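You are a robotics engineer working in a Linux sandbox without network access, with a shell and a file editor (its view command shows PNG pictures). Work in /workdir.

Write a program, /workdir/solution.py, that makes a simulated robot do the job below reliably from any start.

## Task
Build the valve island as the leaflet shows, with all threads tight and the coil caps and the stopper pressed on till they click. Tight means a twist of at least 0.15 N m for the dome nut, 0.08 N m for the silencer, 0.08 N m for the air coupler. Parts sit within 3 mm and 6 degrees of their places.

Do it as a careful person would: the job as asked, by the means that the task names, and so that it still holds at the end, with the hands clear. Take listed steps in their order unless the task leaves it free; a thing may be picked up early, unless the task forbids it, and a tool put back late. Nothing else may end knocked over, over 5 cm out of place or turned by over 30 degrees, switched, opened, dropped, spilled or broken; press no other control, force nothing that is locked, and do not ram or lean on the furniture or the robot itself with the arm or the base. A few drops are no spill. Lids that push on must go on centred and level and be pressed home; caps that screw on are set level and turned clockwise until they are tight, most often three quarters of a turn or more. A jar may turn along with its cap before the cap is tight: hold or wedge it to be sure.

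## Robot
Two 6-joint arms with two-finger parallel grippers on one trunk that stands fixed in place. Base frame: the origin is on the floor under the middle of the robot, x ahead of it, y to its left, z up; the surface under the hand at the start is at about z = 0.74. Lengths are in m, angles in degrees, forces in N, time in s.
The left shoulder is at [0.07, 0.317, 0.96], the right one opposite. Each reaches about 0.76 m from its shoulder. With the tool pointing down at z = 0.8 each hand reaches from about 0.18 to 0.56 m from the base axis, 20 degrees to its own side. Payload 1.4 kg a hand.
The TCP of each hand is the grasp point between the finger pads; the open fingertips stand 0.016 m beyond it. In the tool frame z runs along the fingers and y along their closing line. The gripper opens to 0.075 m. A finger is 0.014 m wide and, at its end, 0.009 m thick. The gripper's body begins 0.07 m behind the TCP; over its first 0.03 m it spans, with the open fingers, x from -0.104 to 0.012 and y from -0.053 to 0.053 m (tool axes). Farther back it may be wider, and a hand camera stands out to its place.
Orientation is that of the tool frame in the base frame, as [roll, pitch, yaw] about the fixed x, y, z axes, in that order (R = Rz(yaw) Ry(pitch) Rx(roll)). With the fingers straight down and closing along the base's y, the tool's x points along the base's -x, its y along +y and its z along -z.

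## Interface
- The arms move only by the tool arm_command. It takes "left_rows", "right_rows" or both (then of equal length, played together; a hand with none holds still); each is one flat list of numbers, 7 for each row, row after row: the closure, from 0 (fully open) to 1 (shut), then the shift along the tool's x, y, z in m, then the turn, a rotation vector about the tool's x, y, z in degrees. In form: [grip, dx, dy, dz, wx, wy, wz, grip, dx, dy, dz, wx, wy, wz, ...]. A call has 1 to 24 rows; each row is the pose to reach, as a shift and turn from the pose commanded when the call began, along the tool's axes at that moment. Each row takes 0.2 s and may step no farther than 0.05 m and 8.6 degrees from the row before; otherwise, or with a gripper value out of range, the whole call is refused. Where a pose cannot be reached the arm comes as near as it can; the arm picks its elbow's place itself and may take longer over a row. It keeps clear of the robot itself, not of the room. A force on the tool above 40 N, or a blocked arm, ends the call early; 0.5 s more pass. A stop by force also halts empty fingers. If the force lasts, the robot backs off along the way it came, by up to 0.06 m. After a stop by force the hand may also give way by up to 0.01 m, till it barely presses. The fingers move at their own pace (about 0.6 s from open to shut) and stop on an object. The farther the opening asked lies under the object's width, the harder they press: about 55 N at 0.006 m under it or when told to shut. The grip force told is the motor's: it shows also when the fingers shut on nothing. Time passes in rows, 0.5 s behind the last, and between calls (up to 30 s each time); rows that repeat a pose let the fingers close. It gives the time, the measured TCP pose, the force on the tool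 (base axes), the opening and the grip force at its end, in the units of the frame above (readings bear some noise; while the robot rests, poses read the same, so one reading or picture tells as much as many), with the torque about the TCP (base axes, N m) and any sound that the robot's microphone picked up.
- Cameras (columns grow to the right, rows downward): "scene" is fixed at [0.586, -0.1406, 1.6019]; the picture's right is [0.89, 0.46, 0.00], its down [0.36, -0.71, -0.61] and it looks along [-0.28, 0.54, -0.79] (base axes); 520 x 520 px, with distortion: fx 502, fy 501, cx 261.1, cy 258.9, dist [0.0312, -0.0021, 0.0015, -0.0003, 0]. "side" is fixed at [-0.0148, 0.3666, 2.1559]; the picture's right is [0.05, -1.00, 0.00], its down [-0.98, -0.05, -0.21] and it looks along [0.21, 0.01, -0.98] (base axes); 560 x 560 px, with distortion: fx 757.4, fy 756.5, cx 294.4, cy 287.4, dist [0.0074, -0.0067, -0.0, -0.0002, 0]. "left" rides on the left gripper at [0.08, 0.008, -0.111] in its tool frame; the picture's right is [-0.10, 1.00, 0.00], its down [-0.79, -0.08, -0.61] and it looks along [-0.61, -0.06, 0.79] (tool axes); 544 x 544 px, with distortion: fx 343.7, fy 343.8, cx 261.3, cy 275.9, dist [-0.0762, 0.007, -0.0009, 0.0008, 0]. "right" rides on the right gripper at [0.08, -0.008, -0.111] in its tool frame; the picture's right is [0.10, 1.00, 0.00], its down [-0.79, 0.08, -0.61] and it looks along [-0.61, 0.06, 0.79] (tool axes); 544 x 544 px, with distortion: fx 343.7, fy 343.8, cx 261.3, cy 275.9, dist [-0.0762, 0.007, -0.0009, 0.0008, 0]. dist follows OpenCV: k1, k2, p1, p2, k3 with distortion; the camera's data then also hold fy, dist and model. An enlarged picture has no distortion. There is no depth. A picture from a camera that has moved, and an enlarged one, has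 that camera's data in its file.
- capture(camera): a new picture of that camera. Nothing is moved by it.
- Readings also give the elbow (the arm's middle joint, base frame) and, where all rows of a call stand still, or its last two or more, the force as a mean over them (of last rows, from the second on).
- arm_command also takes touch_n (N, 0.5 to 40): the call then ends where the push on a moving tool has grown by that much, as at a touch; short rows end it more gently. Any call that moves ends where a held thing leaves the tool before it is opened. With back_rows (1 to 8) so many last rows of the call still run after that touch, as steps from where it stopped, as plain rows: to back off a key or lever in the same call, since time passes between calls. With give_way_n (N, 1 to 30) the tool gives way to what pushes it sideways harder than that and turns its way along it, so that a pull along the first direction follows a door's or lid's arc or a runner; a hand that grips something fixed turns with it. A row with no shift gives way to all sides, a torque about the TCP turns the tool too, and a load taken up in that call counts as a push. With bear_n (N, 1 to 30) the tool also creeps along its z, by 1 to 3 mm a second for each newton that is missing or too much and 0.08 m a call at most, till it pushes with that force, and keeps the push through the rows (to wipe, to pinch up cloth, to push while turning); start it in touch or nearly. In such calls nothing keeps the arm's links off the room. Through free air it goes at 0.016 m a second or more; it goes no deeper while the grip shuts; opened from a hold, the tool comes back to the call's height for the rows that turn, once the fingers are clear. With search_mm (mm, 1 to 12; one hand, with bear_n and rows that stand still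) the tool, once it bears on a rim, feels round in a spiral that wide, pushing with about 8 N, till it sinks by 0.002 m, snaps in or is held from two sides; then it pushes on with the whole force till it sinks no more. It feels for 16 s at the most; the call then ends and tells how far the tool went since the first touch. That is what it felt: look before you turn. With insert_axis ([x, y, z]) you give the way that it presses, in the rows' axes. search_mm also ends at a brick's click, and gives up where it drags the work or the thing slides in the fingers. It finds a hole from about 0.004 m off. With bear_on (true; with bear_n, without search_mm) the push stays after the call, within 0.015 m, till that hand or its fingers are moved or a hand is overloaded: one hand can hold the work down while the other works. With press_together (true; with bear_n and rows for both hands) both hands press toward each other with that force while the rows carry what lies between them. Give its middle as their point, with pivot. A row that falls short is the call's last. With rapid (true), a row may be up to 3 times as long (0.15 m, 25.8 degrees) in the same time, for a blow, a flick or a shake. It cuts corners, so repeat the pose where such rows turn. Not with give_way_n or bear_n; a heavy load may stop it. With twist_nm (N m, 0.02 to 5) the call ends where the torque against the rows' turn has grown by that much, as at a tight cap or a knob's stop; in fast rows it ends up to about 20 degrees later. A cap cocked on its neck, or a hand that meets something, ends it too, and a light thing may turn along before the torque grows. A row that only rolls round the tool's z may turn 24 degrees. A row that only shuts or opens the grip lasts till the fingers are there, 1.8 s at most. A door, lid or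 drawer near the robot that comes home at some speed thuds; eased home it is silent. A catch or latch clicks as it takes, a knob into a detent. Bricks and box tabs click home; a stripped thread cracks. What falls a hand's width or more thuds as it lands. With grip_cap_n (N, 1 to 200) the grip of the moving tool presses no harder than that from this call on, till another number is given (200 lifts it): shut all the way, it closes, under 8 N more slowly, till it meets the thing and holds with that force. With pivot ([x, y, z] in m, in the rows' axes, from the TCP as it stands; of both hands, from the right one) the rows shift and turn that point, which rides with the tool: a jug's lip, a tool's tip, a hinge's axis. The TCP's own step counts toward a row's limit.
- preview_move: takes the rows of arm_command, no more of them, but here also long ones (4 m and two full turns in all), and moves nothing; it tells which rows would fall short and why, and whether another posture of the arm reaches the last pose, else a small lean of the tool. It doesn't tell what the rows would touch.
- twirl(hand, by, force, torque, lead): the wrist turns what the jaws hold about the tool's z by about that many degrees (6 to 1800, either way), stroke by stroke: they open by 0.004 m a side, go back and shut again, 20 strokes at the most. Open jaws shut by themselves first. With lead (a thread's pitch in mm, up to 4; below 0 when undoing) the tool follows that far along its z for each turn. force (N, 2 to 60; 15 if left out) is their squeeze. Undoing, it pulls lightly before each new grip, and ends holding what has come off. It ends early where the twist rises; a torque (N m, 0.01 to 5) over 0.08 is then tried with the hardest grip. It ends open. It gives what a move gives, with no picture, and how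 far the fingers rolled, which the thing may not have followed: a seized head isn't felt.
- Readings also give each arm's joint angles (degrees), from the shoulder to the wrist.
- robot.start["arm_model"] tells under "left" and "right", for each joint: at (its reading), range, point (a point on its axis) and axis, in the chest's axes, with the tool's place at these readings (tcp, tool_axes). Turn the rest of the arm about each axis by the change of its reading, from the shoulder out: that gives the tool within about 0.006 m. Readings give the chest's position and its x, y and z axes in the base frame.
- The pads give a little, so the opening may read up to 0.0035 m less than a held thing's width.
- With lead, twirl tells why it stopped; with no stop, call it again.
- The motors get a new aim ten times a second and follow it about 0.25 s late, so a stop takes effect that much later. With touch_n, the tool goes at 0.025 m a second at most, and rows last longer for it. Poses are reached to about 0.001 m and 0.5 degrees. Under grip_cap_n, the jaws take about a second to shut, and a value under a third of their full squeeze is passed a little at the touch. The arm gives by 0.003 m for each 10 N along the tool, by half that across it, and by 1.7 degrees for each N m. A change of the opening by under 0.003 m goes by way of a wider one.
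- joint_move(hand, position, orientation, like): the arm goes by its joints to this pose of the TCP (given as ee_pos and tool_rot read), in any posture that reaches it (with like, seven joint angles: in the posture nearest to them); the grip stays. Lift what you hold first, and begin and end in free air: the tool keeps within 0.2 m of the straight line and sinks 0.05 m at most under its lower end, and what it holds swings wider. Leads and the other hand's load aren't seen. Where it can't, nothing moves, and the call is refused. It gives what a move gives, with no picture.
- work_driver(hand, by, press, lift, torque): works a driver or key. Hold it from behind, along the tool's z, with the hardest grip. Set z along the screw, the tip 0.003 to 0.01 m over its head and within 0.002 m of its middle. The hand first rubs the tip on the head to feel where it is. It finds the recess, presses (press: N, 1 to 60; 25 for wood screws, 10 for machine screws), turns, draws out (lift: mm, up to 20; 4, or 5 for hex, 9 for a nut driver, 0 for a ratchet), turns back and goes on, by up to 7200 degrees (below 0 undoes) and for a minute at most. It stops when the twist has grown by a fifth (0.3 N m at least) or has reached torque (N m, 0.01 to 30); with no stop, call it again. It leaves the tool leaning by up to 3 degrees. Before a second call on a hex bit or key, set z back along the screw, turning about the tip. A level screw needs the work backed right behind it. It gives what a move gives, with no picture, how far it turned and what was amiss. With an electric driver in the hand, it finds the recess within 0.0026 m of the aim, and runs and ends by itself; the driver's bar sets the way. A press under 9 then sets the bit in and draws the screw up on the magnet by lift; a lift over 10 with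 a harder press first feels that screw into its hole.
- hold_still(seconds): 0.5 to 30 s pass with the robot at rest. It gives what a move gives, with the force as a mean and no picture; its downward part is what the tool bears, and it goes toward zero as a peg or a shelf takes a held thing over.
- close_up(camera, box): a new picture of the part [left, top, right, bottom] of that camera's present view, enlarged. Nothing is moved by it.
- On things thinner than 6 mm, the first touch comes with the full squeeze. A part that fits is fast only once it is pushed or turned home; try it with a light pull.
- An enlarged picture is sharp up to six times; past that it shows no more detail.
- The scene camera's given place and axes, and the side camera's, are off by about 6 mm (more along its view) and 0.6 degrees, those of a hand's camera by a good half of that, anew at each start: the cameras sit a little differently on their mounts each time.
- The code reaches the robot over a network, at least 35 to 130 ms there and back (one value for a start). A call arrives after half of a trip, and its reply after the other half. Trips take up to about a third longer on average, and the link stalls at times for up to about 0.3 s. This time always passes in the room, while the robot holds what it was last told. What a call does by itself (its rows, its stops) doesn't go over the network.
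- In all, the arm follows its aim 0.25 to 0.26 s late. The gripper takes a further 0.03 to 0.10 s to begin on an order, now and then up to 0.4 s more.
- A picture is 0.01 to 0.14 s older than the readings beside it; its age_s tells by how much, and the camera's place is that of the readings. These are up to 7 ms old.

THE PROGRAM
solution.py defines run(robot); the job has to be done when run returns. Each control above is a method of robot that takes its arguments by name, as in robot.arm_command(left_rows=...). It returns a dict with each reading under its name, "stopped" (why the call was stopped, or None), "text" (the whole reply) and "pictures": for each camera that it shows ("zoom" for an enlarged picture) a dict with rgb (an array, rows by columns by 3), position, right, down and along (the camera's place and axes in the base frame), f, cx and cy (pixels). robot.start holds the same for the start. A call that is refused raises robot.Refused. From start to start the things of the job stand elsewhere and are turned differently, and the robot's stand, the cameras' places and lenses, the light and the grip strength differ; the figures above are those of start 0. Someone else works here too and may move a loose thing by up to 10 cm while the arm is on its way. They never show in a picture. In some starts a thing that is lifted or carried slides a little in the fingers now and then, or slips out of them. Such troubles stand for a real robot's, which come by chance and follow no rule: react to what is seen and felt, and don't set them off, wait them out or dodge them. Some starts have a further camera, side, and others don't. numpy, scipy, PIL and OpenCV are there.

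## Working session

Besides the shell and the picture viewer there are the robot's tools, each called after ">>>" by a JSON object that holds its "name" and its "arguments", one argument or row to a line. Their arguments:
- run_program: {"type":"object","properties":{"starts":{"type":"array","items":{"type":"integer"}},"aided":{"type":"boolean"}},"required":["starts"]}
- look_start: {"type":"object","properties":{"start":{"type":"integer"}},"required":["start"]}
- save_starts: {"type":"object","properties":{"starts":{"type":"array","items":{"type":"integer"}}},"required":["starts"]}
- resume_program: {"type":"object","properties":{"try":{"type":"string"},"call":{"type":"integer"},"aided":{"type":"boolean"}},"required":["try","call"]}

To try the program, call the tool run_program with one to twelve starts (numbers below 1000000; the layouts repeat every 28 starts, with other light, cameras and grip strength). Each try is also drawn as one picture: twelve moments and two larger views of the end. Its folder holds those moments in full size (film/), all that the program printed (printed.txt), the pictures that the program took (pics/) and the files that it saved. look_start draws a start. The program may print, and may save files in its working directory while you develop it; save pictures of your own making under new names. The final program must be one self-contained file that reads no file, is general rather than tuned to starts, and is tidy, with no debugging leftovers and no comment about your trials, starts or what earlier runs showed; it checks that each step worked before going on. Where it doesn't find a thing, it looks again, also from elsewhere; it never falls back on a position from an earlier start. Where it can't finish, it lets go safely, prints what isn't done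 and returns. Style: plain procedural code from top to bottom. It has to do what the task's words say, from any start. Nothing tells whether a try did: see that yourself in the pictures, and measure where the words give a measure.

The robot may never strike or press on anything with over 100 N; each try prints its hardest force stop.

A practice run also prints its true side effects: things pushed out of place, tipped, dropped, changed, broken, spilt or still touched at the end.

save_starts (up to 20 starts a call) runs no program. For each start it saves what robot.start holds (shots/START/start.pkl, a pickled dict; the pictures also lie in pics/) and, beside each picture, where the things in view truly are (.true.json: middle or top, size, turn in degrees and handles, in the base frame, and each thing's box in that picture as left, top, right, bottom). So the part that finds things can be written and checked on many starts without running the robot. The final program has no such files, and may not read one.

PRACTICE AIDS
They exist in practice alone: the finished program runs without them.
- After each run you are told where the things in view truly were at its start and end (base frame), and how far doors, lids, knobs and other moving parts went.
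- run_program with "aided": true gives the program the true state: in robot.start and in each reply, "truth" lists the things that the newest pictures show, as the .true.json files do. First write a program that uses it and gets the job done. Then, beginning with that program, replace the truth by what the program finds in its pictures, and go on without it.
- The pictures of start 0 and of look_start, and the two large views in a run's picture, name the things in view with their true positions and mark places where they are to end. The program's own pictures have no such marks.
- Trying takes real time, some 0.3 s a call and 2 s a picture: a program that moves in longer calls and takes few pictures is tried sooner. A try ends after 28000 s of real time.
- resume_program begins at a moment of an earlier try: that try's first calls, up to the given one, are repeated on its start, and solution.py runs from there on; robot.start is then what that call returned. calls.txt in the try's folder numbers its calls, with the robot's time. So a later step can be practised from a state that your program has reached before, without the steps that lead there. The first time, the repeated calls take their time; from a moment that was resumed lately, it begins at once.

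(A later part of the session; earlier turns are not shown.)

```bash
cd /workdir; cat src/i_routes.py src/j_grasps.py
```

```text
# ---------------------------------------------------------------- keeping clear of things

FIXED_COLUMNS = np.array([[0.0415, 0, 1, 0, 0.1265, 0.434, 0, 0.868, 0.795], [-0.04, 0, 1, 0, 0, 0, 0.05, 2.5, 0]])
FOLDED = np.array([0, -5, 102, 72, 0, 0]) * DEG
PARKED = 95 * DEG


def hand_balls(opening):
    """Balls (x, y, z, radius) in the tool frame that hold the fingers, the gripper's body, the camera and the wrist."""
    balls = []
    for z, x0, thick, n in ((16, -7, 5, 4), (11, -9, 6.5, 4), (5, -12, 8, 4), (-2, -16, 9, 4), (-10, -25, 10, 5),
                            (-19, -36, 12.5, 5), (-30, -52, 16, 5), (-44, -95, 21, 7), (-58, -95, 24, 7)):
        balls += [(x, side * (opening / 2 / MM + y), z, 0.07 * (16 - z))
                  for x in np.linspace(x0, 7, n) for y in (0.3 * thick, thick) for side in (-1, 1)]
    balls += [(x, y, -76, 12) for x in np.linspace(-98, 6, 6) for y in np.linspace(-47, 47, 6)]
    balls += [(x, y, -130, 21) for x in (72, 88) for y in (-10, 10)] + [(x, 0, -150, 16) for x in (20, 45)]
    balls += [(-44, 0, z, 52) for z in (-125, -170, -215)]
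    return np.array(balls) * MM


def arm_balls(hand, q):
    """Middles and radii of coarse balls that hold a whole arm."""
    T, _, (base, lift, elbow, wrist, _, _) = linkage(hand, q)
    k = np.linspace(0, 1, 7)[:, None]
    hand_points = apply(T, np.array([[-44, 0, -170], [-44, 0, -120], [-44, 25, -70], [-44, -25, -70], [-15, 25, -20], [-15, -25, -20], [70, 0, -135]]) * MM)
    return (np.vstack([base - 0.06 * UP, lift + (elbow - lift) * k, elbow + (wrist - elbow) * k, hand_points]),
            np.r_[np.full(15, 0.055), 0.06, 0.06, 0.065, 0.065, 0.04, 0.04, 0.035])


def obstacles(cell, without=()):
    return np.vstack([FIXED_COLUMNS] + [columns_of(t) for t in cell.things if all(t is not other for other in without)])


def clearance(columns, poses, balls):
    """The narrowest gap between the balls and the columns at each tool pose; gaps over 3 cm are not told apart."""
    gaps = np.full(len(poses), 0.03)
    for first in range(0, len(poses), 64):
        some = poses[first:first + 64]
        points = (balls[:, :3] @ some[:, :3, :3].transpose(0, 2, 1) + some[:, None, :3, 3]).astype(np.float32)
        low = points[..., 2] - balls[:, 3]
        x, y = points[..., 0], points[..., 1]
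        for column in columns:
            reach = norm(column[4:6]) + column[6] + 0.03 + balls[:, 3]
            i, j = np.nonzero((low < column[7] + 0.03) & (abs(x - column[0]) < reach) & (abs(y - column[1]) < reach))
            if len(i):
                np.minimum.at(gaps, first + i, gap_to(column[None], points[i, j]) - balls[j, 3])
    return gaps


def above_table(poses, balls):
    return (poses[:, 2, :3] @ balls[:, :3].T - balls[:, 3]).min(1) + poses[:, 2, 3] - TABLE


def room_in_joints(q):
    """How far postures are from the nearest joint limit."""
    return np.minimum(q - LOWEST, HIGHEST - q).min(-1)


def clear_of_itself(hand, postures):
    """Whether the hand keeps the distance from the platform, the shoulder and the upper arm that the robot insists on."""
    balls = hand_balls(0.04)
    balls = balls[balls[:, 0] < 0.06]
    clear = np.ones(len(postures), bool)
    for k, q in enumerate(postures):
        T, _, (base, lift, elbow, *_) = linkage(hand, q)
        if min(T[0, 3], T[0, 3] - 0.2 * T[0, 2]) < 0.33:
            points, own = apply(T, balls[:, :3]), np.vstack([np.linspace(base - 0.1 * UP, base, 4), np.linspace(lift, elbow, 8)])
            gaps = np.minimum(gap_to(FIXED_COLUMNS, points) - 0.01, (norm(points[:, None] - own) - np.repeat([0.082, 0.07], [4, 8])).min(1))
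            clear[k] = (gaps > balls[:, 3]).all()
    return clear


def gaps_along(cell, hand, postures, columns):
    """The narrowest gap of the hand, its load and the forearm at each of some postures."""
    arm = cell.arms[hand]
    balls = np.vstack([hand_balls(max(arm.width, arm.opening)), np.c_[arm.load, np.zeros(len(arm.load))]])
    poses = np.array([tool_pose(cell, hand, q=q) for q in postures])
    gaps = np.minimum(clearance(columns, poses, balls), above_table(poses, balls))
    forearms = np.array([arm_balls(hand, q)[0][8:15] for q in postures])
    gaps = np.minimum(gaps, gap_to(columns[columns[:, 7] > 0.85], forearms).min(1) - 0.055)
    return np.where(clear_of_itself(hand, postures), gaps, np.minimum(gaps, 0))


def raised(cell, hand, q, height):
    """The posture with the tool lifted to a height, and drawn in as far as that needs."""
    T = tool_pose(cell, hand, q=q)
    inward = (shoulder(hand) - T[:3, 3]) * [1, 1, 0]
    trials = joints_for(cell, hand, np.array([moved(T, UP * max(height - T[2, 3], 0) + inward * k) for k in np.arange(0, 0.4, 0.02)]))
    good = np.flatnonzero(room_in_joints(trials) > 0)
    return trials[good[0]] if len(good) else q


def route(cell, hand, goal, without=()):
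    """Joint readings, row by row, on a short way to a posture that keeps clear of things."""
    arm, columns = cell.arms[hand], obstacles(cell, without)
    wanted = 0.022 if arm.calibrated else 0.03
    ends = gaps_along(cell, hand, [arm.q, goal], columns) - 3 * MM
    lifts = [[raised(cell, hand, q, height) for q in (arm.q, goal)] for height in (0.83, 0.87, 0.92, 0.98)]
    folded = [FOLDED + q * [1, 0, 0, 0, 0, 1] for q in (arm.q, goal)]
    choices = [[], *lifts[:3], [lifts[1][0], (folded[0] + folded[1]) / 2, lifts[1][1]], lifts[3],
               [lifts[2][0], *folded, lifts[2][1]], [lifts[3][0], *folded, lifts[3][1]]]
    best, widest = None, -np.inf
    for stops in choices:
        stops = [arm.q, *stops, goal]
        rows = [q for a, b in zip(stops, stops[1:]) if norm(b - a) > 0.1 * DEG for q in swing(hand, a, b)] or [goal]
        fine = np.array([a + (b - a) * k for a, b in zip([arm.q] + rows, rows) for k in (0.5, 1)])
        places = np.array([forward(hand, q)[:3, 3] for q in [arm.q, *fine]])
        leeway = np.minimum(ends[0] + 0.3 * norm((places[1:] - places[0])[:, :2]), ends[1] + 0.3 * norm((places[1:] - places[-1])[:, :2]))
        margin = (gaps_along(cell, hand, fine, columns) - np.minimum(leeway, wanted)).min()
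        if margin > widest:
            best, widest = rows, margin
        if margin >= -1e-6:
            break
    return best


def park(cell, hand):
    """Folds an arm away to its own side."""
    goal = FOLDED + [SIDE[hand] * PARKED, 0, 0, 0, 0, 0]
    if abs(cell.arms[hand].q - goal).max() > 8 * DEG:
        drive(cell, hand, [row(q) for q in route(cell, hand, goal)])


def travel(cell, hand, goal, opening=None, without=(), ending=()):
    """Takes an arm to a posture and on through some more, after moving the other arm out of the way."""
    park(cell, "left" if hand == "right" else "right")
    postures = route(cell, hand, goal, without) + list(ending)
    return drive(cell, hand, [row(q, opening) for q in postures + postures[-1:]])


def viewpoints(cell, hand, target, distances, count, random):
    """Safe postures from which a hand's camera sees a point above its fingers, each with the direction of the view."""
    arm = cell.arms[hand]
    heading = np.arctan2(*(target - shoulder(hand))[1::-1])
    to_tool = inverse(camera_in_tool(cell, hand))
    poses = []
    for _ in range(count):
        R = turn(2, heading + random.uniform(-1.9, 1.9)) @ turn(1, random.uniform(-0.6, 0.5)) @ turn(0, random.uniform(-0.4, 0.4)) @ FINGERS_DOWN
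        ray = np.array([random.uniform(-0.15, 0.15), random.uniform(-0.36, -0.2), 1])
        sight = apply(inverse(to_tool), ray / norm(ray) * random.uniform(*distances))
        poses.append(pose(R, target - R @ sight))
    poses = np.array(poses)
    q = joints_for(cell, hand, poses)
    rays = target - (poses @ inverse(to_tool))[:, :3, 3]
    rays /= norm(rays)[:, None]
    balls = hand_balls(FULL_OPENING) + [0, 0, 0, 0 if arm.calibrated else 0.03]
    good = (room_in_joints(q) > 8 * DEG) & (rays[:, 2] < -0.62) & (above_table(poses, balls) > 0.04)
    good[good] = clearance(obstacles(cell), poses[good], balls) > 0.025
    good &= (q[:, 1] > -15 * DEG) & (q[:, 0] * SIDE[hand] > -70 * DEG)
    good[good] = clear_of_itself(hand, q[good])
    return q[good], rays[good]


# ---------------------------------------------------------------- getting to know the place

def calibrate(cell, hand):
    """Looks at the manifold from several postures and at the fingertips, till the arm's errors are known."""
    arm, random = cell.arms[hand], np.random.default_rng(1)
    visited, found = [], 0
    for attempt in range(9):
        target = apply(manifold_pose(cell), np.array([0, 0, PLATE * MM]))
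        q, rays = viewpoints(cell, hand, target, (0.2, 0.32) if found else (0.3, 0.36), 1500, random)
        if not len(q):
            continue
        if found:
            novelty = np.min([norm((q - other) * [1.5, 1, 1, 1, 1, 0.5]) for other in visited], 0)
            goal = q[(novelty - 0.15 * norm(q - arm.q)).argmax()]
        else:
            goal = q[(rays[:, 2] + 0.2 * norm(q[:, 4:]) + 0.3 * attempt * random.random(len(q))).argmin()]
        travel(cell, hand, goal, 0.075 if attempt % 2 else 0.06)
        visited.append(goal)
        if attempt < 3:
            measure_fingers(cell, hand)
        found += measure_manifold(cell, shoot(cell, hand)) is not None
        arm.calibrated = found >= 3
        if found == 6:
            return True
    return arm.calibrated


def get_bearings(cell):
    """Finds the manifold and the leaflet, calibrates both arms and the scene camera, and gives the scene's view."""
    for hand in SIDE:
        park(cell, hand)
    view = scene_view(cell, table_places(pose(p=TABLE * UP), (0.12, 0.9), (-0.75, 0.9)))
    work = find_manifold(view, np.array([0.4, 0.1, TABLE]), 0.42, 0.5 * DEG)
    seen = inverse(view.pose) @ work.pose
    set_manifold(cell, work.pose, 7 * MM)
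    cell.things = [work]
    refresh(cell)
    view.pose, cell.bench = work.pose @ inverse(seen), bench_of(work.pose)
    leaflet = find_leaflet(view, cell.things)
    cell.things.append(leaflet)
    beside = inverse(work.pose) @ leaflet.pose
    for hand in sorted(SIDE, key=lambda hand: SIDE[hand] * work.pose[1, 3]):
        calibrate(cell, hand)
    learn(cell, lambda x, now=cell.x[MANIFOLD].copy(): x[MANIFOLD] - now, np.eye(3) / (0.05 * MM) ** 2)
    view.pose = cell.lenses["scene"].pose = work.pose @ inverse(seen)
    cell.bench, leaflet.pose = bench_of(work.pose), work.pose @ beside
    return view


def new_cell(robot):
    start = robot.start
    lenses = {name: view_of(start["pictures"][name]) for name in ("scene", "left", "right")}
    for lens in lenses.values():
        lens.tables = []
    size = PART.stop
    cell = Record(robot=robot, arms={hand: new_arm(hand, start) for hand in SIDE}, lenses=lenses, clock=0.0, things=[],
                  x=np.zeros(size), P=np.zeros((size, size)), manifold_start=np.eye(4), part_start=np.eye(4), holder=None)
    for where in ARM_STATE.values():
        cell.x[where], cell.P[where, where] = ARM_USUAL, np.diag(ARM_DOUBT) ** 2
    return cell


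# ---------------------------------------------------------------- choosing grasps
#
# A part goes to its seat in one grasp where that suits both ends. Otherwise it is taken
# in any way that works, and set down upright on a free spot from which a good grasp is open.

TIP = 16 * MM
HOVER = 35 * MM
THREADED = ("nut", "silencer", "coupler")
TIP_CORNERS = np.array([[x, y, TIP] for x in (-6 * MM, 6 * MM) for y in (-0.5, 0.5)])
RELAY_COST = 3.5


def site(point, line, width, floor, force=30, cost=0.0):
    """Where a part is gripped: the point, the closing line's angle about z, the width, the tips' lowest height."""
    return Record(point=np.array(point) * MM, line=line * DEG, width=width * MM, floor=floor * MM, force=force, cost=cost)


SITES = {
    "gasket": [site((0, 0, 1.5), 90, 48, 0, 20), site((0, 0, 1.5), 0, 24, 0, 20, 1.0)],
    "valve": [site((0, 3, 21), 0, 22, 10)],
    "bar": [site((0, 0, 4), 90, 16, 1, 40)],
    "nut": [site((0, 0, 5.5), 90, 10, 2)],
    "coil": [site((0, 0, 18), 0, 22, 9)],
    "cap": [site((0, 0, 7), 0, 18, 2.5)],
    "silencer": [site((0, 0, 11), 90, 17, 9)],
    "coupler": [site((0, 0, 31), 0, 21.8, 20)],
    "stopper": [site((0, 0, 19), 0, 15, 12.5)],
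}
SPARE_SITES = {
    "gasket": [site((0, y, 1.5), 0, 24, 0, 20, 0.5) for y in (-16, 16)],
    "valve": [site((0, y, 23), 0, 22, 12, 50, 1.0) for y in (-16, 17)] + [site((0, 37, 40), line, 8.7, 33, 50, 2.5) for line in range(0, 180, 30)],
    "bar": [site((x, 0, 4), 90, 16, 1, 55, abs(x) / 30) for x in (-50, -25, 25, 50)],
    "silencer": [site((0, 0, 25), 0, 15, 17, cost=1.0)],
    "coil": [site((0, 6, 18), 90, 36, 9, cost=0.5), site((0, 18, 15), 0, 18.8, 7, cost=1.5)],
}
TILT_COST = {"gasket": 4, "valve": 1, "bar": 3, "nut": 6, "coil": 1, "cap": 2, "silencer": 6, "coupler": 6, "stopper": 2}


def grasp_at(place, flip, tilt, lean=0.0, skew=0.0):
    """The tool's pose in the part's frame: tilted about the closing line, and leaning or skewed away from square."""
    R = turn(2, place.line + (flip - 0.5) * np.pi + skew) @ turn(0, lean) @ turn(1, -tilt) @ FINGERS_DOWN
    G = pose(R, place.point - R[:, 2] * (7 + 7 * abs(tilt)) * MM)
    lowest = apply(G, TIP_CORNERS * [1, place.width + 8 * MM, 1])[:, 2].min()
    return moved(G, UP * max(place.floor - lowest, 0))


def grasps_for(kind, rough):
    """The ways to hold a part; the rough ones serve only to move it on the table."""
    flips = (0, 1) if MODELS[kind].symmetry == 1 else (0,)
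    tilts = [-38, -30, -22, -12, 0, 12, 25, 35, 44, 51, 57, 63] if rough else [-22, -12, 0, 12, 25, 35]
    twists = [(lean, skew) for lean in (0, -12, 12, -24, 24) for skew in (0, -14, 14, -26, 26)] if rough else [(0, 0)]
    grasps = []
    for place, flip, tilt in itertools.product(SITES[kind] + SPARE_SITES.get(kind, []) * rough, flips, np.array(tilts) * DEG):
        square = grasp_at(place, flip, tilt)
        for lean, skew in np.array(twists) * DEG:
            if (skew == 0 or MODELS[kind].symmetry in (1, 2)) and (lean == 0 or kind != "gasket") and abs(lean) * place.width < 10 * MM:
                cost = place.cost + (1.5 if rough else TILT_COST[kind]) * abs(tilt) + 14 * abs(lean) + 9 * abs(skew)
                grasps.append(Record(site=place, held=square, taken=grasp_at(place, flip, tilt, lean, skew), cost=cost,
                                     opening=place.width + (abs(lean) + abs(skew)) * 22 * MM))
    return grasps


GRASPS = {(kind, rough): grasps_for(kind, rough) for kind in SITES for rough in (False, True)}


def copies(repeats):
    """The turns about z under which a part stays the same."""
    return np.array([pose(turn(2, angle)) for angle in np.arange(repeats or 24) * 2 * np.pi / (repeats or 24)])


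def backed_off(poses, distance):
    """Tool poses drawn back from a part: straight up, or along the fingers where they point down toward the robot."""
    back = -poses[..., :3, 2]
    near = (poses[..., 0, 3] < 0.21) & (abs(poses[..., 1, 3]) < 0.48) & (back[..., 0] > 0)
    poses = poses.copy()
    poses[..., :3, 3] += distance * np.where(near[..., None], back, UP)
    return poses


def pose_costs(cell, hand, poses, opening, columns):
    """How awkward each tool pose is, along with the way to it; infinite where it cannot be had."""
    balls = hand_balls(opening)
    q, above = joints_for(cell, hand, poses), joints_for(cell, hand, backed_off(poses, HOVER))
    room = np.minimum(room_in_joints(q), room_in_joints(above))
    good = np.flatnonzero((room > 0) & (q[:, 0] * SIDE[hand] > -80 * DEG) & (above_table(poses, balls * [1, 1, 1, 0]) > -3 * MM))
    gaps = np.minimum(clearance(columns, poses[good], balls), above_table(poses[good], balls[balls[:, 2] < -0.015]) + 2 * MM)
    near = (gaps > -1.5 * MM) & (poses[good, 0, 3] < 0.36)
    gaps[near] -= ~(clear_of_itself(hand, q[good[near]]) & clear_of_itself(hand, above[good[near]]))
    costs = np.full(len(poses), np.inf)
    costs[good] = (np.where(gaps > -1.5 * MM, 3 * np.exp(-gaps / (3 * MM)), np.inf) + 3 * np.exp(-room[good] / (8 * DEG))
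                   + 0.15 * q[good, 5] ** 2)
    return costs


def grasp_costs(cell, hand, grasps, poses, margin, columns, taking=False):
    """The cost of the hand's pose for each grasp (rows) with the part at each pose (columns)."""
    tools = poses @ np.array([grasp.taken if taking else grasp.held for grasp in grasps])[:, None]
    openings = np.round([(grasp.opening if taking else grasp.site.width) / (2 * MM) for grasp in grasps]) * 2 * MM
    costs = np.empty(tools.shape[:2])
    for opening in np.unique(openings):
        some = openings == opening
        costs[some] = pose_costs(cell, hand, tools[some].reshape(-1, 4, 4), opening + 2 * margin, columns).reshape(some.sum(), -1)
    return costs


def seating_costs(cell, hand, seat, columns):
    """The cost of each good grasp at a seat, and the part's best pose there in the manifold's frame."""
    grasps = GRASPS[seat.kind, False]
    poses = seat.pose @ copies(ROUND if seat.kind in THREADED else MODELS[seat.kind].symmetry)
    costs = grasp_costs(cell, hand, grasps, manifold_pose(cell) @ poses, 2.5 * MM, columns)
    if seat.kind in THREADED:
        costs = np.mean([np.roll(costs, k, 1) for k in range(5)], 0)
    return costs.min(1) + [grasp.cost for grasp in grasps], poses[costs.argmin(1)]


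def taking_costs(cell, hand, thing, grasps, columns):
    """The cost of each grasp where a part now is, and which of its like poses that refers to."""
    poses = thing.pose @ copies(MODELS[thing.kind].symmetry)
    costs = grasp_costs(cell, hand, grasps, poses, 5 * MM, columns, True)
    costs += 0.3 * norm(joints_for(cell, hand, poses @ np.array([grasp.taken for grasp in grasps])[:, None]) - cell.arms[hand].q)
    return costs.min(1), poses[costs.argmin(1)]


def working_hands(cell):
    return [hand for hand, arm in cell.arms.items() if arm.calibrated]


def plan_direct(cell, thing, seat):
    """The best single grasp from a part's place to its seat."""
    columns, grasps = obstacles(cell, [thing]), GRASPS[thing.kind, False]
    plans = []
    for hand in working_hands(cell):
        there, starts = taking_costs(cell, hand, thing, grasps, columns)
        back, goals = seating_costs(cell, hand, seat, columns)
        k = (there + back).argmin()
        plans.append(Record(cost=there[k] + back[k], hand=hand, thing=thing, grasp=grasps[k], start=starts[k], seat=goals[k], spot=None))
    return min(plans, key=lambda plan: plan.cost)


def free_spots(cell, thing, columns):
    """A few places on the table, well apart, with room round them and within easy reach."""
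    places = table_places(cell.bench, (-0.42, 0.42), (-0.08, 0.24), 0.015)
    reach = np.array([norm((places - shoulder(hand))[:, :2]) for hand in working_hands(cell)])
    merits = np.minimum(gap_to(columns, places + [0, 0, 2 * MM]), 0.08) - 0.25 * abs(reach - 0.38).min(0)
    merits += 0.015 * (reach.max(0) < 0.5) - (places[:, 0] < 0.25)
    spots = []
    for k in np.argsort(-merits)[:500]:
        if len(spots) < 9 and all(norm(places[k] - spot) > 0.07 for spot in spots):
            spots.append(places[k])
    return spots


def body_balls(kind):
    """Points all over a part's outline, as balls without size."""
    solids = MODELS[kind].solids
    points = [np.linspace(a, b, int(norm(b - a) / (8 * MM)) + 2)[1:] for s in solids for ring in (s.a, s.b)
              for a, b in zip(ring[::1 + len(ring) // 8], np.roll(ring[::1 + len(ring) // 8], 1, 0))]
    return np.c_[np.vstack(points), np.zeros(sum(map(len, points)))]


def plan_relay(cell, thing, seat):
    """The best way to set a part down on a spot from which it can go to its seat."""
    columns, kind = obstacles(cell, [thing]), thing.kind
    good, rough = GRASPS[kind, False], GRASPS[kind, True]
    spots = free_spots(cell, thing, columns)
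    attitudes = [np.eye(4)] + [resting(MODELS[kind], thing.pose[2, :3])] * int(thing.pose[2, 2] < 0.7)
    poses = np.array([pose(turn(2, yaw), spot) @ T for T in attitudes for spot in spots for yaw in np.arange(12) * 30 * DEG])
    onward = np.min([(grasp_costs(cell, hand, good, poses[:12 * len(spots)], 5 * MM, columns)
                      + seating_costs(cell, hand, seat, columns)[0][:, None]).min(0) for hand in working_hands(cell)], 0)
    repeats = MODELS[kind].symmetry or 12
    onward = np.tile(onward.reshape(-1, repeats, 12 // repeats).min(1), repeats).ravel()
    onward = np.r_[np.minimum(onward, 30), np.full(len(poses) - len(onward), 40)]
    gaps = clearance(columns, poses, body_balls(kind))
    onward += np.where(gaps > 8 * MM, 3 * np.exp(-gaps / (8 * MM)), np.inf)
    best = Record(cost=np.inf)
    for hand in working_hands(cell):
        there, starts = taking_costs(cell, hand, thing, rough, columns)
        there += [grasp.cost for grasp in rough]
        order = [k for k in np.argsort(there) if there[k] < np.inf]
        order = list({id(rough[k].held): k for k in order[::-1]}.values())
        for k in sorted(order, key=lambda k: there[k])[:14]:
            costs = there[k] + grasp_costs(cell, hand, [rough[k]], poses, 4 * MM, columns)[0] + onward
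            costs += 2 * norm(poses[:, :3, 3] - thing.pose[:3, 3]) + RELAY_COST
            if costs.min() < best.cost:
                best = Record(cost=costs.min(), hand=hand, thing=thing, grasp=rough[k], start=starts[k], seat=None, spot=poses[costs.argmin()])
    return best


def plan_move(cell, things, seat):
    """The cheapest next move that brings one of some like parts to a seat or nearer to it, or None."""
    best = min((plan_direct(cell, thing, seat) for thing in things), key=lambda plan: plan.cost)
    if best.cost > RELAY_COST + 2:
        best = min([best] + [plan_relay(cell, thing, seat) for thing in things], key=lambda plan: plan.cost)
    return best if best.cost < np.inf else None
```

```bash
cd /workdir; cat src/k_handling.py src/l_mounting.py src/n_job.py; for f in dev/exp6.py dev/exp8.py dev/rig.py dev/lg.sh dev/ed.py dev/build.py; do echo "#### $f"; cat $f; done
```

```text
# ---------------------------------------------------------------- taking and putting down

LEAST_RATE = 0.05 * DEG / MM


def glide(cell, hand, poses, opening=None, last=4 * MM):
    """Moves the tool through true poses on straight lines, slowing down toward the last one."""
    postures, start = [], tool_pose(cell, hand)
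    for end in poses:
        gap = unshift(inverse(start) @ end)
        postures += straight(cell, hand, start, end, paced(norm(gap[:3]) + 0.2 * norm(gap[3:]), 8 * MM, 0.03, last if end is poses[-1] else 0.02))
        start = end
    return drive(cell, hand, [row(q, opening) for q in postures + postures[-1:]])


def run_in(cell, hand, goal, heights):
    """Joint readings at some distances before a pose, on a straight way along which no joint stands still.

    A joint that keeps turning one way keeps its friction, so the error seen at one stop holds for the next.
    """
    J = jacobian(hand, joints_for(cell, hand, goal))
    way = (goal - backed_off(goal, 1.0))[:3, 3]
    rates = np.linalg.solve(J, np.r_[way, 0, 0, 0])
    rates[[0, 2, 5]] = np.array([1, np.sign(rates[2]), -1]) * np.maximum(abs(rates[[0, 2, 5]]) * [0, 1, 0], LEAST_RATE)
    rates[[1, 3, 4]] = np.linalg.solve(J[:3, [1, 3, 4]], way - J[:3, [0, 2, 5]] @ rates[[0, 2, 5]])
    turning = J[3:] @ rates
    poses = [backed_off(goal, h) for h in heights]
    poses = np.array([pose(shift([0, 0, 0, *-turning * max(h, 0)])[:3, :3] @ T[:3, :3], T[:3, 3]) for h, T in zip(heights, poses)])
    return joints_for(cell, hand, poses, np.sign(rates))


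def arrive(cell, hand, goal, height, opening=None, without=()):
    """Travels to the stop at a height before a pose."""
    first, *rest = run_in(cell, hand, goal, height + np.array([16, 8, 3, 0]) * MM)
    return travel(cell, hand, first, opening, without, rest)


def close_in(cell, hand, goal, height, free=True):
    """Goes on toward a pose till a height before it, taking up any error on the way."""
    arm = cell.arms[hand]
    now = norm((tool_pose(cell, hand) - goal)[:3, 3])
    k = paced(max(now - height, MM), 6 * MM, 10 * MM, 3 * MM)
    first, *rest = run_in(cell, hand, goal, [now, *now + (height - now) * k])
    taken_up = np.minimum(k * max(1, (now - height) / max(now - 2 * MM, MM)), 1)
    postures = [q + (arm.q - first) * (1 - share) for q, share in zip(rest, taken_up)]
    return drive(cell, hand, [row(q) for q in postures + postures[-1:]], free)


def bear_down(cell, hand, goal, force):
    """Lowers the tool slowly to a pose, and presses down there."""
    start = tool_pose(cell, hand)
    postures = straight(cell, hand, start, goal, paced(norm((goal - start)[:3, 3]), 3 * MM, 4 * MM, 3 * MM))
    push = np.r_[-force * UP, 0, 0, 0]
    return drive(cell, hand, [row(q) for q in postures] + [row(postures[-1], push=push * k) for k in (0.5, 1, 1)], free=False)


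def work_fingers(cell, hand, opening, force=None):
    """Opens or shuts the fingers where they are; shut, they press with the force."""
    options = {} if force is None else {"grip_cap_n": float(force)}
    rows = [float(np.clip(1 - opening / FULL_OPENING, 0, 1)), 0, 0, 0, 0, 0, 0]
    take_readings(cell, cell.robot.arm_command(**{hand + "_rows": rows}, **options))
    cell.arms[hand].opening = opening


def others_than(cell, thing):
    return [other for other in cell.things if other is not thing]


def measure_part(cell, view, thing):
    """Finds the followed part in a view."""
    fit = measure(cell, view, MODELS[thing.kind], lambda x: part_pose(cell, x), others_than(cell, thing))
    thing.pose = part_pose(cell)
    return fit


def look_at_part(cell, hand, thing, margin):
    thing.pose = part_pose(cell)
    view = shoot(cell, hand, middle_of(thing), MODELS[thing.kind].radius + margin)
    return view, measure_part(cell, view, thing)


def follow(cell, thing):
    """Has the filter follow a loose part from its last known place."""
    spin = min(3 * MM / MODELS[thing.kind].radius, 0.3)
    level = abs(apply(thing.pose, MODELS[thing.kind].corners)[:, 2].min() - TABLE) < 1.5 * MM and not crowded(thing, cell.things)
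    set_part(cell, thing.pose, [4 * MM, 4 * MM, 0.3 * MM, 0.005, 0.005, spin] if level else [4 * MM, 4 * MM, 2.5 * MM, 0.07, 0.07, spin])


def note_grip(cell, hand, place):
    """Tells the filter that the fingers have drawn the part to their middle and squared it."""
    reframe_part(cell, hand)
    frame = pose(tool_pose(cell, hand)[:3, :3], apply(part_pose(cell), place.point))
    loosen_part(cell, frame, [0.7 * MM, 3 * MM, 0.4 * MM, 4 * DEG, 1 * DEG, 10 * DEG])
    line = turn(2, place.line)[:, 0]

    def misfit(x):
        held = cell.part_start @ shift(x[PART])
        return np.array([apply(held, place.point)[1], held[0, :3] @ line, held[2, :3] @ line])
    learn(cell, misfit, np.diag(np.array([0.3 * MM, 0.7 * DEG, 0.5 * DEG]) ** -2.0))


def held_pose(cell):
    return cell.part_start @ shift(cell.x[PART])


def take(cell, plan):
    """Looks at a part from above it, grips it and lifts it; tells whether it is in the hand."""
    hand, thing, grasp = plan.hand, plan.thing, plan.grasp
    arm = cell.arms[hand]
    thing.pose = plan.start
    arrive(cell, hand, thing.pose @ grasp.taken, HOVER, min(grasp.opening + 12 * MM, FULL_OPENING))
    follow(cell, thing)
    if look_at_part(cell, hand, thing, 0.018)[1] is None:
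        return False
    close_in(cell, hand, thing.pose @ grasp.taken, 12 * MM)
    look_at_part(cell, hand, thing, 0.01)
    close_in(cell, hand, thing.pose @ grasp.taken, 0 if grasp.site.floor else -3 * MM, bool(grasp.site.floor))
    work_fingers(cell, hand, 0, grasp.site.force)
    note_grip(cell, hand, grasp.site)
    glide(cell, hand, [backed_off(tool_pose(cell, hand), HOVER)], last=0.015)
    arm.load = apply(held_pose(cell), body_balls(thing.kind)[:, :3])
    return abs(arm.width - grasp.site.width) < 4 * MM and look_at_part(cell, hand, thing, 0.006)[1] is not None


def let_go(cell, hand, thing, width):
    """Opens the fingers a little and draws them up."""
    reframe_part(cell, None)
    thing.pose = part_pose(cell)
    work_fingers(cell, hand, min(width + 8 * MM, FULL_OPENING))
    cell.arms[hand].load = np.zeros((0, 3))
    glide(cell, hand, [backed_off(tool_pose(cell, hand), HOVER)], last=0.015)


def set_down(cell, plan):
    """Puts the held part on a spot of the table."""
    hand, goal = plan.hand, plan.spot @ inverse(held_pose(cell))
    arrive(cell, hand, goal, 20 * MM, without=[plan.thing])
    close_in(cell, hand, goal, -2 * MM, False)
    let_go(cell, hand, plan.thing, plan.grasp.site.width)
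    plan.thing.pose = plan.spot


def over_seat(cell, plan, height):
    """The tool's pose that holds the part at a height over its seat."""
    return moved(manifold_pose(cell) @ plan.seat, UP * height) @ inverse(held_pose(cell))


def seat_error(cell, plan):
    """How the held part lies off its seat, along and about the manifold's axes."""
    work = manifold_pose(cell)
    return unshift(pose(p=-plan.seat[:3, 3]) @ inverse(work) @ part_pose(cell) @ inverse(pose(plan.seat[:3, :3])))


# ---------------------------------------------------------------- screwing

STROKE_STEP = 10 * DEG


def free_turn(cell, hand, thing, start, opening):
    """How far a hand can turn a part clockwise from a tool pose."""
    poses = np.array([moved(spun(start, -k * STROKE_STEP, thing.pose[:3, 3]), 4 * MM * UP) for k in range(19)])
    blocked = pose_costs(cell, hand, poses, opening, obstacles(cell, [thing])) > 1.8
    return (np.append(blocked, True).argmax() - 1) * STROKE_STEP


def twist(cell, hand, angle, torque, pace=7 * DEG):
    """Turns the held part clockwise about its own axis, bearing lightly on it; tells whether the torque stopped it."""
    start, centre, n = tool_pose(cell, hand), part_pose(cell)[:3, 3], int(angle / pace) + 1
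    poses = np.array([spun(start, -angle * k / n, centre) for k in range(n + 1)])
    lean = np.clip(np.diff(joints_for(cell, hand, poses), axis=0) / PRESLIDING, -1, 1)
    postures = list(joints_for(cell, hand, poses[1:], lean))
    rows = [row(q, push=np.r_[-2 * UP, 0, 0, 0]) for q in postures + postures[-1:]]
    return drive(cell, hand, rows, False, twist_nm=torque).stopped


# ---------------------------------------------------------------- the leaflet

def step(kind, places, height, entry):
    """Parts of one kind: their poses on the manifold, and how far above them they meet their pins, studs or holes."""
    return [Record(kind=kind, pose=pose(p=np.array([x, y, height]) * MM), entry=entry * MM) for x, y in places]


STEPS = [step("gasket", [(x, -12) for x in STATIONS], PLATE, 12),
         step("valve", [(x, -12) for x in STATIONS], PLATE + 3, 9),
         step("bar", [(0, -12)], 57, 15),
         step("nut", STUDS, 65, 7),
         step("coil", [(x, 25) for x in STATIONS], 39, 36),
         step("cap", [(x, 25) for x in STATIONS], 65, 10),
         step("silencer", VENTS, PLATE - 6, 6),
         step("coupler", [AIR_IN], PLATE - 6, 6),
         step("stopper", [FITTING], 26.5, 11)]
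#### dev/exp6.py
from rig import *
def look(cell,plan,whole=True):
    if whole:measure_manifold(cell,shoot(cell,plan.hand))
    v,f=look_at_part(cell,plan.hand,plan.thing,0.012);measure_manifold(cell,v);log(brief(cell,plan))
def fetch(cell,seat):
    for k in range(3):
        plan=plan_move(cell,[t for t in cell.things if t.kind==seat.kind and t.seat is None],seat);log(pl(plan))
        if not take(cell,plan):raise Exception('take failed')
        if plan.spot is None:return plan
        set_down(cell,plan)
def enter(cell,plan,seat):
    hand=plan.hand
    for k in range(4):
        arrive(cell,hand,over_seat(cell,plan,seat.entry),25*MM,without=[plan.thing]);look(cell,plan,k==0)
        close_in(cell,hand,over_seat(cell,plan,seat.entry),10*MM);look(cell,plan,False)
        close_in(cell,hand,over_seat(cell,plan,seat.entry),-6*MM,False);log(brief(cell,plan));look(cell,plan,False)
        if seat_error(cell,plan)[2]<seat.entry-3*MM:return
    raise Exception('no entry')
def release(cell,plan):
    let_go(cell,plan.hand,plan.thing,plan.grasp.site.width)
    look_at_part(cell,plan.hand,plan.thing,0.01);log('after',brief(cell,plan));plan.thing.seat=plan.seat;refresh(cell)
def simple(cell,seat):
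    plan=fetch(cell,seat);enter(cell,plan,seat);bear_down(cell,plan.hand,over_seat(cell,plan,0),3);look(cell,plan,False);release(cell,plan)
def begin(robot):
    cell=new_cell(robot)
    v=get_bearings(cell);keep('scene',pack(v))
    cell.things+=discover(v,cell.things,cell.bench);log(len(cell.things))
    checkpoint('0',cell);return cell
@guarded
def run(robot):
    cell=begin(robot)
    for i,seat in enumerate(STEPS[0]+STEPS[1]+STEPS[2]):
        simple(cell,seat);checkpoint('d%d'%i,cell)
#### dev/exp8.py
from exp6 import *
import exp6
START=int(os.getcwd().split('start')[-1])
def look(cell,plan,whole=True):
    if whole:measure_manifold(cell,shoot(cell,plan.hand))
    plan.thing.pose=part_pose(cell)
    v=shoot(cell,plan.hand,middle_of(plan.thing),max(.045,MODELS[plan.thing.kind].radius+.012));measure_manifold(cell,v);measure_part(cell,v,plan.thing);log(brief(cell,plan))
exp6.look=look
@guarded
def run(robot):
    cell=begin(robot)
    if START==24:
        for s in STEPS[0]+STEPS[1]+STEPS[2]:simple(cell,s)
    seat={1:STEPS[6][0],7:STEPS[7][0],24:STEPS[3][0]}[START]
    log('GO')
    plan=fetch(cell,seat);hand=plan.hand;arm=cell.arms[hand];thing=plan.thing
    arrive(cell,hand,over_seat(cell,plan,seat.entry),25*MM,without=[thing]);look(cell,plan,True)
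    close_in(cell,hand,over_seat(cell,plan,seat.entry),8*MM);look(cell,plan,False)
    close_in(cell,hand,over_seat(cell,plan,seat.entry),-6*MM,False);look(cell,plan,False)
    grasp=[g for g in GRASPS[seat.kind,False] if g.held[2,2]<-.999][0];w=grasp.site.width;total=0
    for k in range(14):
        a=free_turn(cell,hand,thing,tool_pose(cell,hand),w+8*MM)
        r=twist(cell,hand,a,0.15);total+=a;log('turned',a/DEG,total/DEG,r,brief(cell,plan))
        if r:
            for j in range(6):
                twist(cell,hand,2*DEG,5,1*DEG) if j==0 else take_readings(cell,robot.arm_command(**{hand+'_rows':[1.,0,0,0,0,0,2.]*3}))
                log('  more',arm.q[5]/DEG,brief(cell,plan),[l for l in G.last['text'].split('\n') if 'sound' in l or 'hear' in l])
            lose_aim(cell,hand)
        let_go(cell,hand,thing,w)
        if r:look(cell,plan,False);break
        loosen_part(cell,part_pose(cell),[.4*MM,.4*MM,.5*MM,.01,.01,.05])
        starts=thing.pose@copies(6);j=np.argmax([free_turn(cell,hand,thing,T@grasp.held,w+8*MM) for T in starts])
        cell.x[PART],cell.part_start=0,starts[j];R=np.kron(np.eye(2),copies(6)[j][:3,:3].T);cell.P[PART]=R@cell.P[PART];cell.P[:,PART]=cell.P[:,PART]@R.T
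        thing.pose=part_pose(cell)
        arrive(cell,hand,thing.pose@grasp.held,HOVER,w+12*MM);look(cell,plan,False)
        close_in(cell,hand,thing.pose@grasp.held,12*MM);look_at_part(cell,hand,thing,0.01)
        close_in(cell,hand,thing.pose@grasp.held,0)
        work_fingers(cell,hand,0,30);note_grip(cell,hand,grasp.site)
#### dev/rig.py
# development wrapper: logs calls, keeps pictures with their cameras, saves checkpoints
import os;os.environ['OMP_NUM_THREADS']=os.environ['OPENBLAS_NUM_THREADS']='1'
import sys,time,pickle,json,traceback,copy
sys.path.insert(0,'/workdir/dev')
import numpy as np,cv2,types
cv2.setNumThreads(1)
import build
prog=types.ModuleType('prog');sys.modules['prog']=prog;SRC=build.source();open('prog_used.py','w').write(SRC);exec(compile(SRC,os.path.abspath('prog_used.py'),'exec'),prog.__dict__)
from prog import *
np.set_printoptions(precision=2,suppress=True,linewidth=200)
LOG=open('log.txt','w');T0=time.time()
G=types.SimpleNamespace(calls=0,clock=0,truth=None,n=0,last=None)
def log(*a):
    print('[%d %.0f/%.0f/%.0f]'%(G.calls,G.clock,time.time()-T0,time.process_time()),*a,file=LOG);LOG.flush()
class Proxy:
    def __init__(s,r):s.r=r;s.start=r.start;s.Refused=r.Refused;G.truth=r.start.get('truth');s.f=open('texts.txt','w')
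    def __getattr__(s,n):
        f=getattr(s.r,n)
        def call(**k):
            try:r=f(**k)
            finally:G.calls+=1
            G.clock=r.get('clock',G.clock);G.truth=r.get('truth') or G.truth;G.last=r
            print(G.calls,n,{a:(len(b)//7 if 'rows' in a and isinstance(b,list) else b) for a,b in k.items()},'\n',r['text'] if n not in('capture','close_up') else '',file=s.f);s.f.flush()
            if r.get('stopped'):log('  STOP',n,r['stopped'])
            return r
        return call
def keep(name,obj):pickle.dump(obj,open(name+'.pkl','wb'))
def snap(cell):
    c=copy.copy(cell);c.robot=None;return c
def pack(v):
    u=copy.copy(v);u.rgb=cv2.imencode('.jpg',v.rgb,[1,97,cv2.IMWRITE_JPEG_SAMPLING_FACTOR,cv2.IMWRITE_JPEG_SAMPLING_FACTOR_444])[1];u.hidden=cv2.imencode('.png',v.hidden)[1];return u
def light(cell):
    c=snap(cell);c.lenses={k:Record(**{**vars(l),'rgb':np.zeros((len(l.rgb),1,3),np.uint8),'hidden':np.zeros((len(l.rgb),1),np.uint8)}) for k,l in c.lenses.items()};return c
def hook(name):
    def deco(w):
        f=getattr(prog,name);g=lambda *a,**k:w(f,*a,**k);setattr(prog,name,g);globals()[name]=g;return g
    return deco
DRIVES=open('drives.pkl','wb');os.makedirs('m',exist_ok=True)
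NAME={id(m):k for k,m in MODELS.items()}
@hook('fit_edges')
def _(f,*a,**k):
    r=f(*a,**k)
    if r is not None and (getattr(G,'fit',None) is None or r.quality>G.fit.quality):G.fit=r
    return r
@hook('learn_fit')
def _(f,*a,**k):
    G.strain=f(*a,**k);return G.strain
@hook('measure')
def _(f,cell,view,shape,place,*a,**k):
    G.n+=1;G.fit=None;G.strain=-1;name=NAME.get(id(shape),'fingers');before=inverse(camera_pose(cell,view.hand))@place(cell.x)
    keep('m/%03d'%G.n,dict(cell=light(cell),view=pack(view),name=name,others=a[0] if a else k.get('others',()),call=G.calls))
    r=f(cell,view,shape,place,*a,**k);after=inverse(camera_pose(cell,view.hand))@place(cell.x);d=unshift(inverse(before)@after)
    im=view.rgb[:,:,::-1].copy();im[view.hidden>0]=im[view.hidden>0]*.8+[40,0,0]
    if G.fit is not None:
        for p in project(view,apply(G.fit.pose,G.fit.edges.points)):cv2.circle(im,tuple(int(round(x*16)) for x in p),12,(0,0,255) if r is None else (255,0,255),-1,cv2.LINE_AA,4)
    cv2.imwrite('m/%03d_%s.jpg'%(G.n,name),im)
    log('  measure',G.n,name,'OK' if r else 'FAIL','q %.2f sup %d strain %.1f'%((G.fit.quality,G.fit.support,G.strain) if G.fit else (0,0,0)),'moved',d[:3]/MM,d[3:]/DEG)
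    return r
@hook('drive')
def _(f,cell,hand,rows,*a,**k):
    arm=cell.arms[hand];b=dict(hand=hand,q0=arm.q,aim0=arm.aim,lag0=arm.lag.copy(),lean0=arm.lean,t0=cell.clock,rows=[(r.q,r.push) for r in rows],opt=k,load=len(arm.load))
    r=f(cell,hand,rows,*a,**k);pickle.dump(dict(b,q1=arm.q,aim1=arm.aim,lag1=arm.lag.copy(),t1=cell.clock,extra=cell.extra,F=arm.force),DRIVES);DRIVES.flush();e=(forward(hand,arm.q)-forward(hand,rows[-1].q))[:3,3]
    log('  drive',hand,len(rows),k or '','err',e/MM,'dq',(arm.q-rows[-1].q)/DEG,'F',arm.force,'w %.1f'%(arm.width/MM),'z %.1f'%((tool_pose(cell,hand)[2,3]-TABLE)/MM),'T' if cell.extra>SETTLING_TIME else '');return r
def guarded(f):
    def run(robot):
        try:f(Proxy(robot))
        except Exception:log(traceback.format_exc());print(traceback.format_exc()[-600:])
        log('end')
    return run
def checkpoint(name,cell,**k):
    keep('ck_'+name,dict(cell=snap(cell),calls=G.calls,**k));log('CHECKPOINT',name,G.calls)
def restore(robot,path):
    d=pickle.load(open('/workdir/runs/'+path+'.pkl','rb'));d['cell'].robot=robot;d['cell'].clock=robot.start['clock']-time.process_time();G.calls=d['calls'];return Record(**d)
def brief(cell,plan):
    e=seat_error(cell,plan);arm=cell.arms[plan.hand]
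    return 'off %s %s F %s M %s w %.1f'%(e[:3]/MM,e[3:]/DEG,arm.force,arm.moment,arm.width/MM)
def pl(p):return 'plan %s %s cost %.1f site %s tilt %.0f %s'%(p.thing.kind,p.hand,p.cost,p.grasp.site.point/MM,np.arccos(-p.grasp.taken[2,2])/DEG,'relay' if p.spot is not None else '') if p else 'no plan'
#### dev/lg.sh
#!/bin/bash
# lg.sh run from [n] : short log
sed -n "/$2/,\$p" /workdir/runs/$1*/log.txt | cut -d']' -f2- | grep -v -E "${4:-^   drive|OK q 0.[5-9]}" | sed 's/  */ /g; s/\[ /[/g' | cut -c1-170 | head -${3:-60}
#### dev/ed.py
import glob,re
def sub(old,new,count=1):
    hits=[f for f in sorted(glob.glob('/workdir/src/*.py')) if old in open(f).read()]
    assert len(hits)==1,(len(hits),old[:80])
    s=open(hits[0]).read();assert count==0 or s.count(old)==count,(s.count(old),old[:80]);open(hits[0],'w').write(s.replace(old,new))
def put(code,after=None):
    """replace a top-level function (or add it after another one)"""
    code=code.strip('\n')+'\n';name=re.match(r'def (\w+)',code).group(1)
    for f in sorted(glob.glob('/workdir/src/*.py')):
        s=open(f).read();m=re.search(r'^def %s\(.*?(?=\n\n\n\S|\Z)'%(after or name),s,re.S|re.M)
        if m:
            old=m.group(0);tail='\n' if old.endswith('\n') else ''
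            new=(old.rstrip('\n')+'\n\n\n' if after else '')+code.rstrip('\n')+tail
            open(f,'w').write(s[:m.start()]+new+s[m.end():]);return
    raise Exception('no '+name)
def drop(name):
    for f in sorted(glob.glob('/workdir/src/*.py')):
        s=open(f).read();m=re.search(r'\n\n^def %s\(.*?(?:\n(?=\n\n\S)|\Z)'%name,s,re.S|re.M)
        if m:open(f,'w').write(s[:m.start()]+s[m.end():]);return
    raise Exception('no '+name)
#### dev/build.py
import glob
def source(): return ''.join(open(f).read() for f in sorted(glob.glob('/workdir/src/*.py')))
def build(path='/workdir/dev/prog.py'): open(path,'w').write(source())
if __name__=='__main__': build()
```

```bash
cd /workdir; ls pics | head -50; ls runs; cat dev/util.py; cat dev/sh.py dev/sheet.py; df -h /workdir | tail -1
```

```text
d_coupler.png
d_valve.png
leaf0.png
leaf1.png
leaf2.png
s.png
sc0.png
sc12.png
sc18.png
sc24.png
sc6.png
z.png
003_start0
004_start16
004_start18
004_start20
004_start7
005_start16
005_start19
005_start3
006_start16
007_start16
008_start16
009_start16
010_start16
010_start9
011_start0
011_start1
011_start10
011_start12
011_start17
011_start18
011_start2
011_start21
011_start27
011_start4
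011_start5
011_start8
012_start24
013_start24
014_start24
015_start24
016_start24
017_start1
017_start24
017_start3
018_start1
018_start24
018_start7
019_start7
020_start1
020_start24
020_start7
021_start1
021_start7
022_start3
import sys,pickle,json,time,glob,os;sys.path.insert(0,'/workdir/dev')
import build;build.build()
from prog import *
import prog
from sheet import sheet
np.set_printoptions(precision=2,suppress=True,linewidth=170)
KIND={'valve manifold':'manifold','valve gasket':'gasket','air valve':'valve','solenoid coil':'coil','clamp bar':'bar','coil cap':'cap','dome nut':'nut','silencer':'silencer','air coupler':'coupler'}
def tthing(t):
    k=KIND[t['name']];m=MODELS[k];R=turn(2,t['yaw']*DEG);p=np.array(t['centre'])-R@m.middle;p[2]=t['foot_top_z'][0];return Record(kind=k,pose=pose(R,p),tilt=t['tilt'],centre=np.array(t['centre']),seat=None)
def truth(k):
    out={}
    for f in glob.glob(f'/workdir/shots/{k%28}/pics/*.true.json'):
        for t in json.load(open(f))['things']:
            if t['name'] in KIND:out[tuple(t['centre'])]=tthing(t)
    return sorted(out.values(),key=lambda t:t.kind!='manifold')
def overlay(v,things,k=1,text=True):
    im=cv2.resize(v.rgb[:,:,::-1],None,fx=k,fy=k,interpolation=cv2.INTER_CUBIC);u=Record(**vars(v));u.f=v.f*k;u.c=(v.c+.5)*k-.5
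    for t in things:
        c=paint(np.zeros(im.shape[:2],np.uint8),u,MODELS[t.kind],t.pose);e=(cv2.dilate(c,np.ones((2,2)))!=cv2.erode(c,np.ones((2,2))));im[e]=(255,0,255)
        if text and e.any():
            p=pixels_of(u,middle_of(t));r=getattr(t,'rating',None);cv2.putText(im,t.kind+('' if r is None else ' %d/%d'%(r.fit*100,r.spill*100)),(int(p[0])+8,int(p[1])-8),0,.5,(0,255,255),1,cv2.LINE_AA)
    return im
def show_edges(v,e,k=1):
    im=cv2.resize(v.rgb[:,:,::-1],None,fx=k,fy=k,interpolation=cv2.INTER_CUBIC)
    for p in e.pixels: cv2.circle(im,tuple(int(round(((x+.5)*k-.5)*16)) for x in p),10,(0,0,255),-1,cv2.LINE_AA,4)
    return im
sys.modules['prog']=prog
def unpack(u):
    v=Record(**vars(u));v.rgb=cv2.imdecode(u.rgb,1);v.hidden=cv2.imdecode(u.hidden,0);return v
def mload(run,n):
    d=pickle.load(open(f'/workdir/runs/{run}/m/{n:03d}.pkl','rb'));d['view']=unpack(d['view']);return Record(**d)
def fit_image(v,fit,k=1):
    im=cv2.resize(v.rgb[:,:,::-1],None,fx=k,fy=k,interpolation=cv2.INTER_CUBIC)
    if fit is not None:
        for p in project(v,apply(fit.pose,fit.edges.points)):cv2.circle(im,tuple(int(round(((x+.5)*k-.5)*16)) for x in p),11,(255,0,255),-1,cv2.LINE_AA,4)
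    return im
def pfile(f):
    p=json.load(open(f[:-3]+'json'));p['rgb']=cv2.imread(f)[:,:,::-1];return view_of(p)
def mosaic(run):
    lens=pfile(f'/workdir/runs/{run}/pics/000_scene.png');tiles=[]
    for f in sorted(glob.glob(f'/workdir/runs/{run}/pics/*.png'),key=lambda f:int(f.split('/')[-1].split('_')[0])):
        if '/000_' in f:continue
        t=pfile(f)
        if norm(t.pose[:3,3]-lens.pose[:3,3])>.01:break
        tiles.append(t)
    v=piece_together(lens,tiles);cell=Record(arms={h:Record(q=FOLDED+[SIDE[h]*PARKED,0,0,0,0,0]) for h in SIDE});hide_robot(cell,v)
    v.table=table_colour(v, table_places(pose(p=on_level(lens, lens.c, TABLE)[0]), (-0.22, 0.22), (-0.22, 0.22), 0.008));return v
RUNS=sorted(os.path.basename(d) for d in glob.glob('/workdir/runs/01[01]_*'))
def drives(run):
    f=open(f'/workdir/runs/{run}/drives.pkl','rb');out=[]
    while 1:
        try:out.append(Record(**pickle.load(f)))
        except EOFError:return out
import re
def replies(run):
    out={}
    for blk in re.split(r'\n(?=\d+ \w+ \{)','\n'+open(f'/workdir/runs/{run}/texts.txt').read()):
        m=re.match(r'(\d+) (\w+)',blk)
        if m and m.group(2)=='arm_command':
            d={}
            for l in blk.split('\n')[1:]:
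                if ': ' in l:
                    k,v=l.strip().split(': ',1)
                    try:d[k]=np.array(eval(v))
                    except Exception:d[k]=v
            out[int(m.group(1))]=d
    return out
import sys,glob;sys.path.insert(0,'/workdir/dev')
from sheet import sheet
d=sys.argv[1];cols=int(sys.argv[2]);size=int(sys.argv[3]);ns=[]
for a in sys.argv[4:]:
    ns+=list(range(int(a.split('-')[0]),int(a.split('-')[-1])+1))
sheet([f for n in ns for f in glob.glob(f'/workdir/runs/{d}/m/{n:03d}_*.jpg')],'/workdir/pics/s.png',cols,size)
import sys,cv2,numpy as np,glob
def sheet(ims,out,cols=4,size=450,labels=None):
    T=[]
    for k,im in enumerate(ims):
        if isinstance(im,str): 
            lab=im.split('/')[-1][:-4];im=cv2.imread(im)
        else: lab=labels[k] if labels else str(k)
        s=size/max(im.shape[:2]);im=cv2.resize(im,None,fx=s,fy=s,interpolation=cv2.INTER_AREA)
        t=np.zeros((size,size,3),np.uint8);t[:im.shape[0],:im.shape[1]]=im[:size,:size]
        cv2.putText(t,lab,(4,16),0,.5,(0,0,255),1,cv2.LINE_AA);T.append(t)
    while len(T)%cols:T.append(T[0]*0)
    cv2.imwrite(out,np.vstack([np.hstack(T[i:i+cols]) for i in range(0,len(T),cols)]))
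if __name__=='__main__':
    d=sys.argv[1];cols=int(sys.argv[2]);size=int(sys.argv[3])
    fs=[glob.glob(f'{d}/pics/{int(n):03d}_*.png')[0] for n in sys.argv[4:]]
    sheet(fs,'/workdir/pics/s.png',cols,size)
/dev/vda        252G  2.7G   79G   4% /
```

View /workdir/start0/pics/000_scene.png

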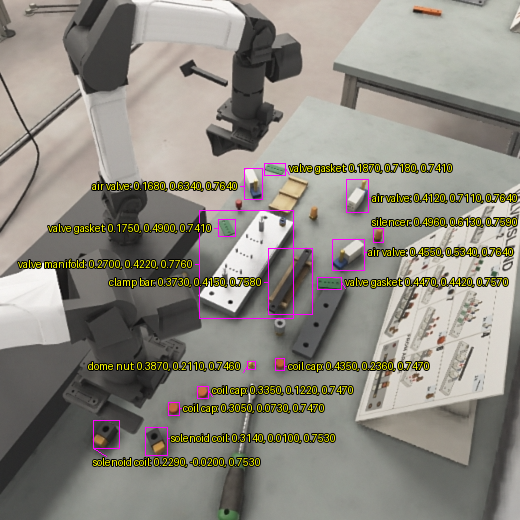

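```bash
cd /workdir; python -c "
import cv2
for k in range(3):print(cv2.imread(f'pics/leaf{k}.png').shape)"
```

```text
(380, 1680, 3)
(380, 1680, 3)
(380, 1680, 3)
```

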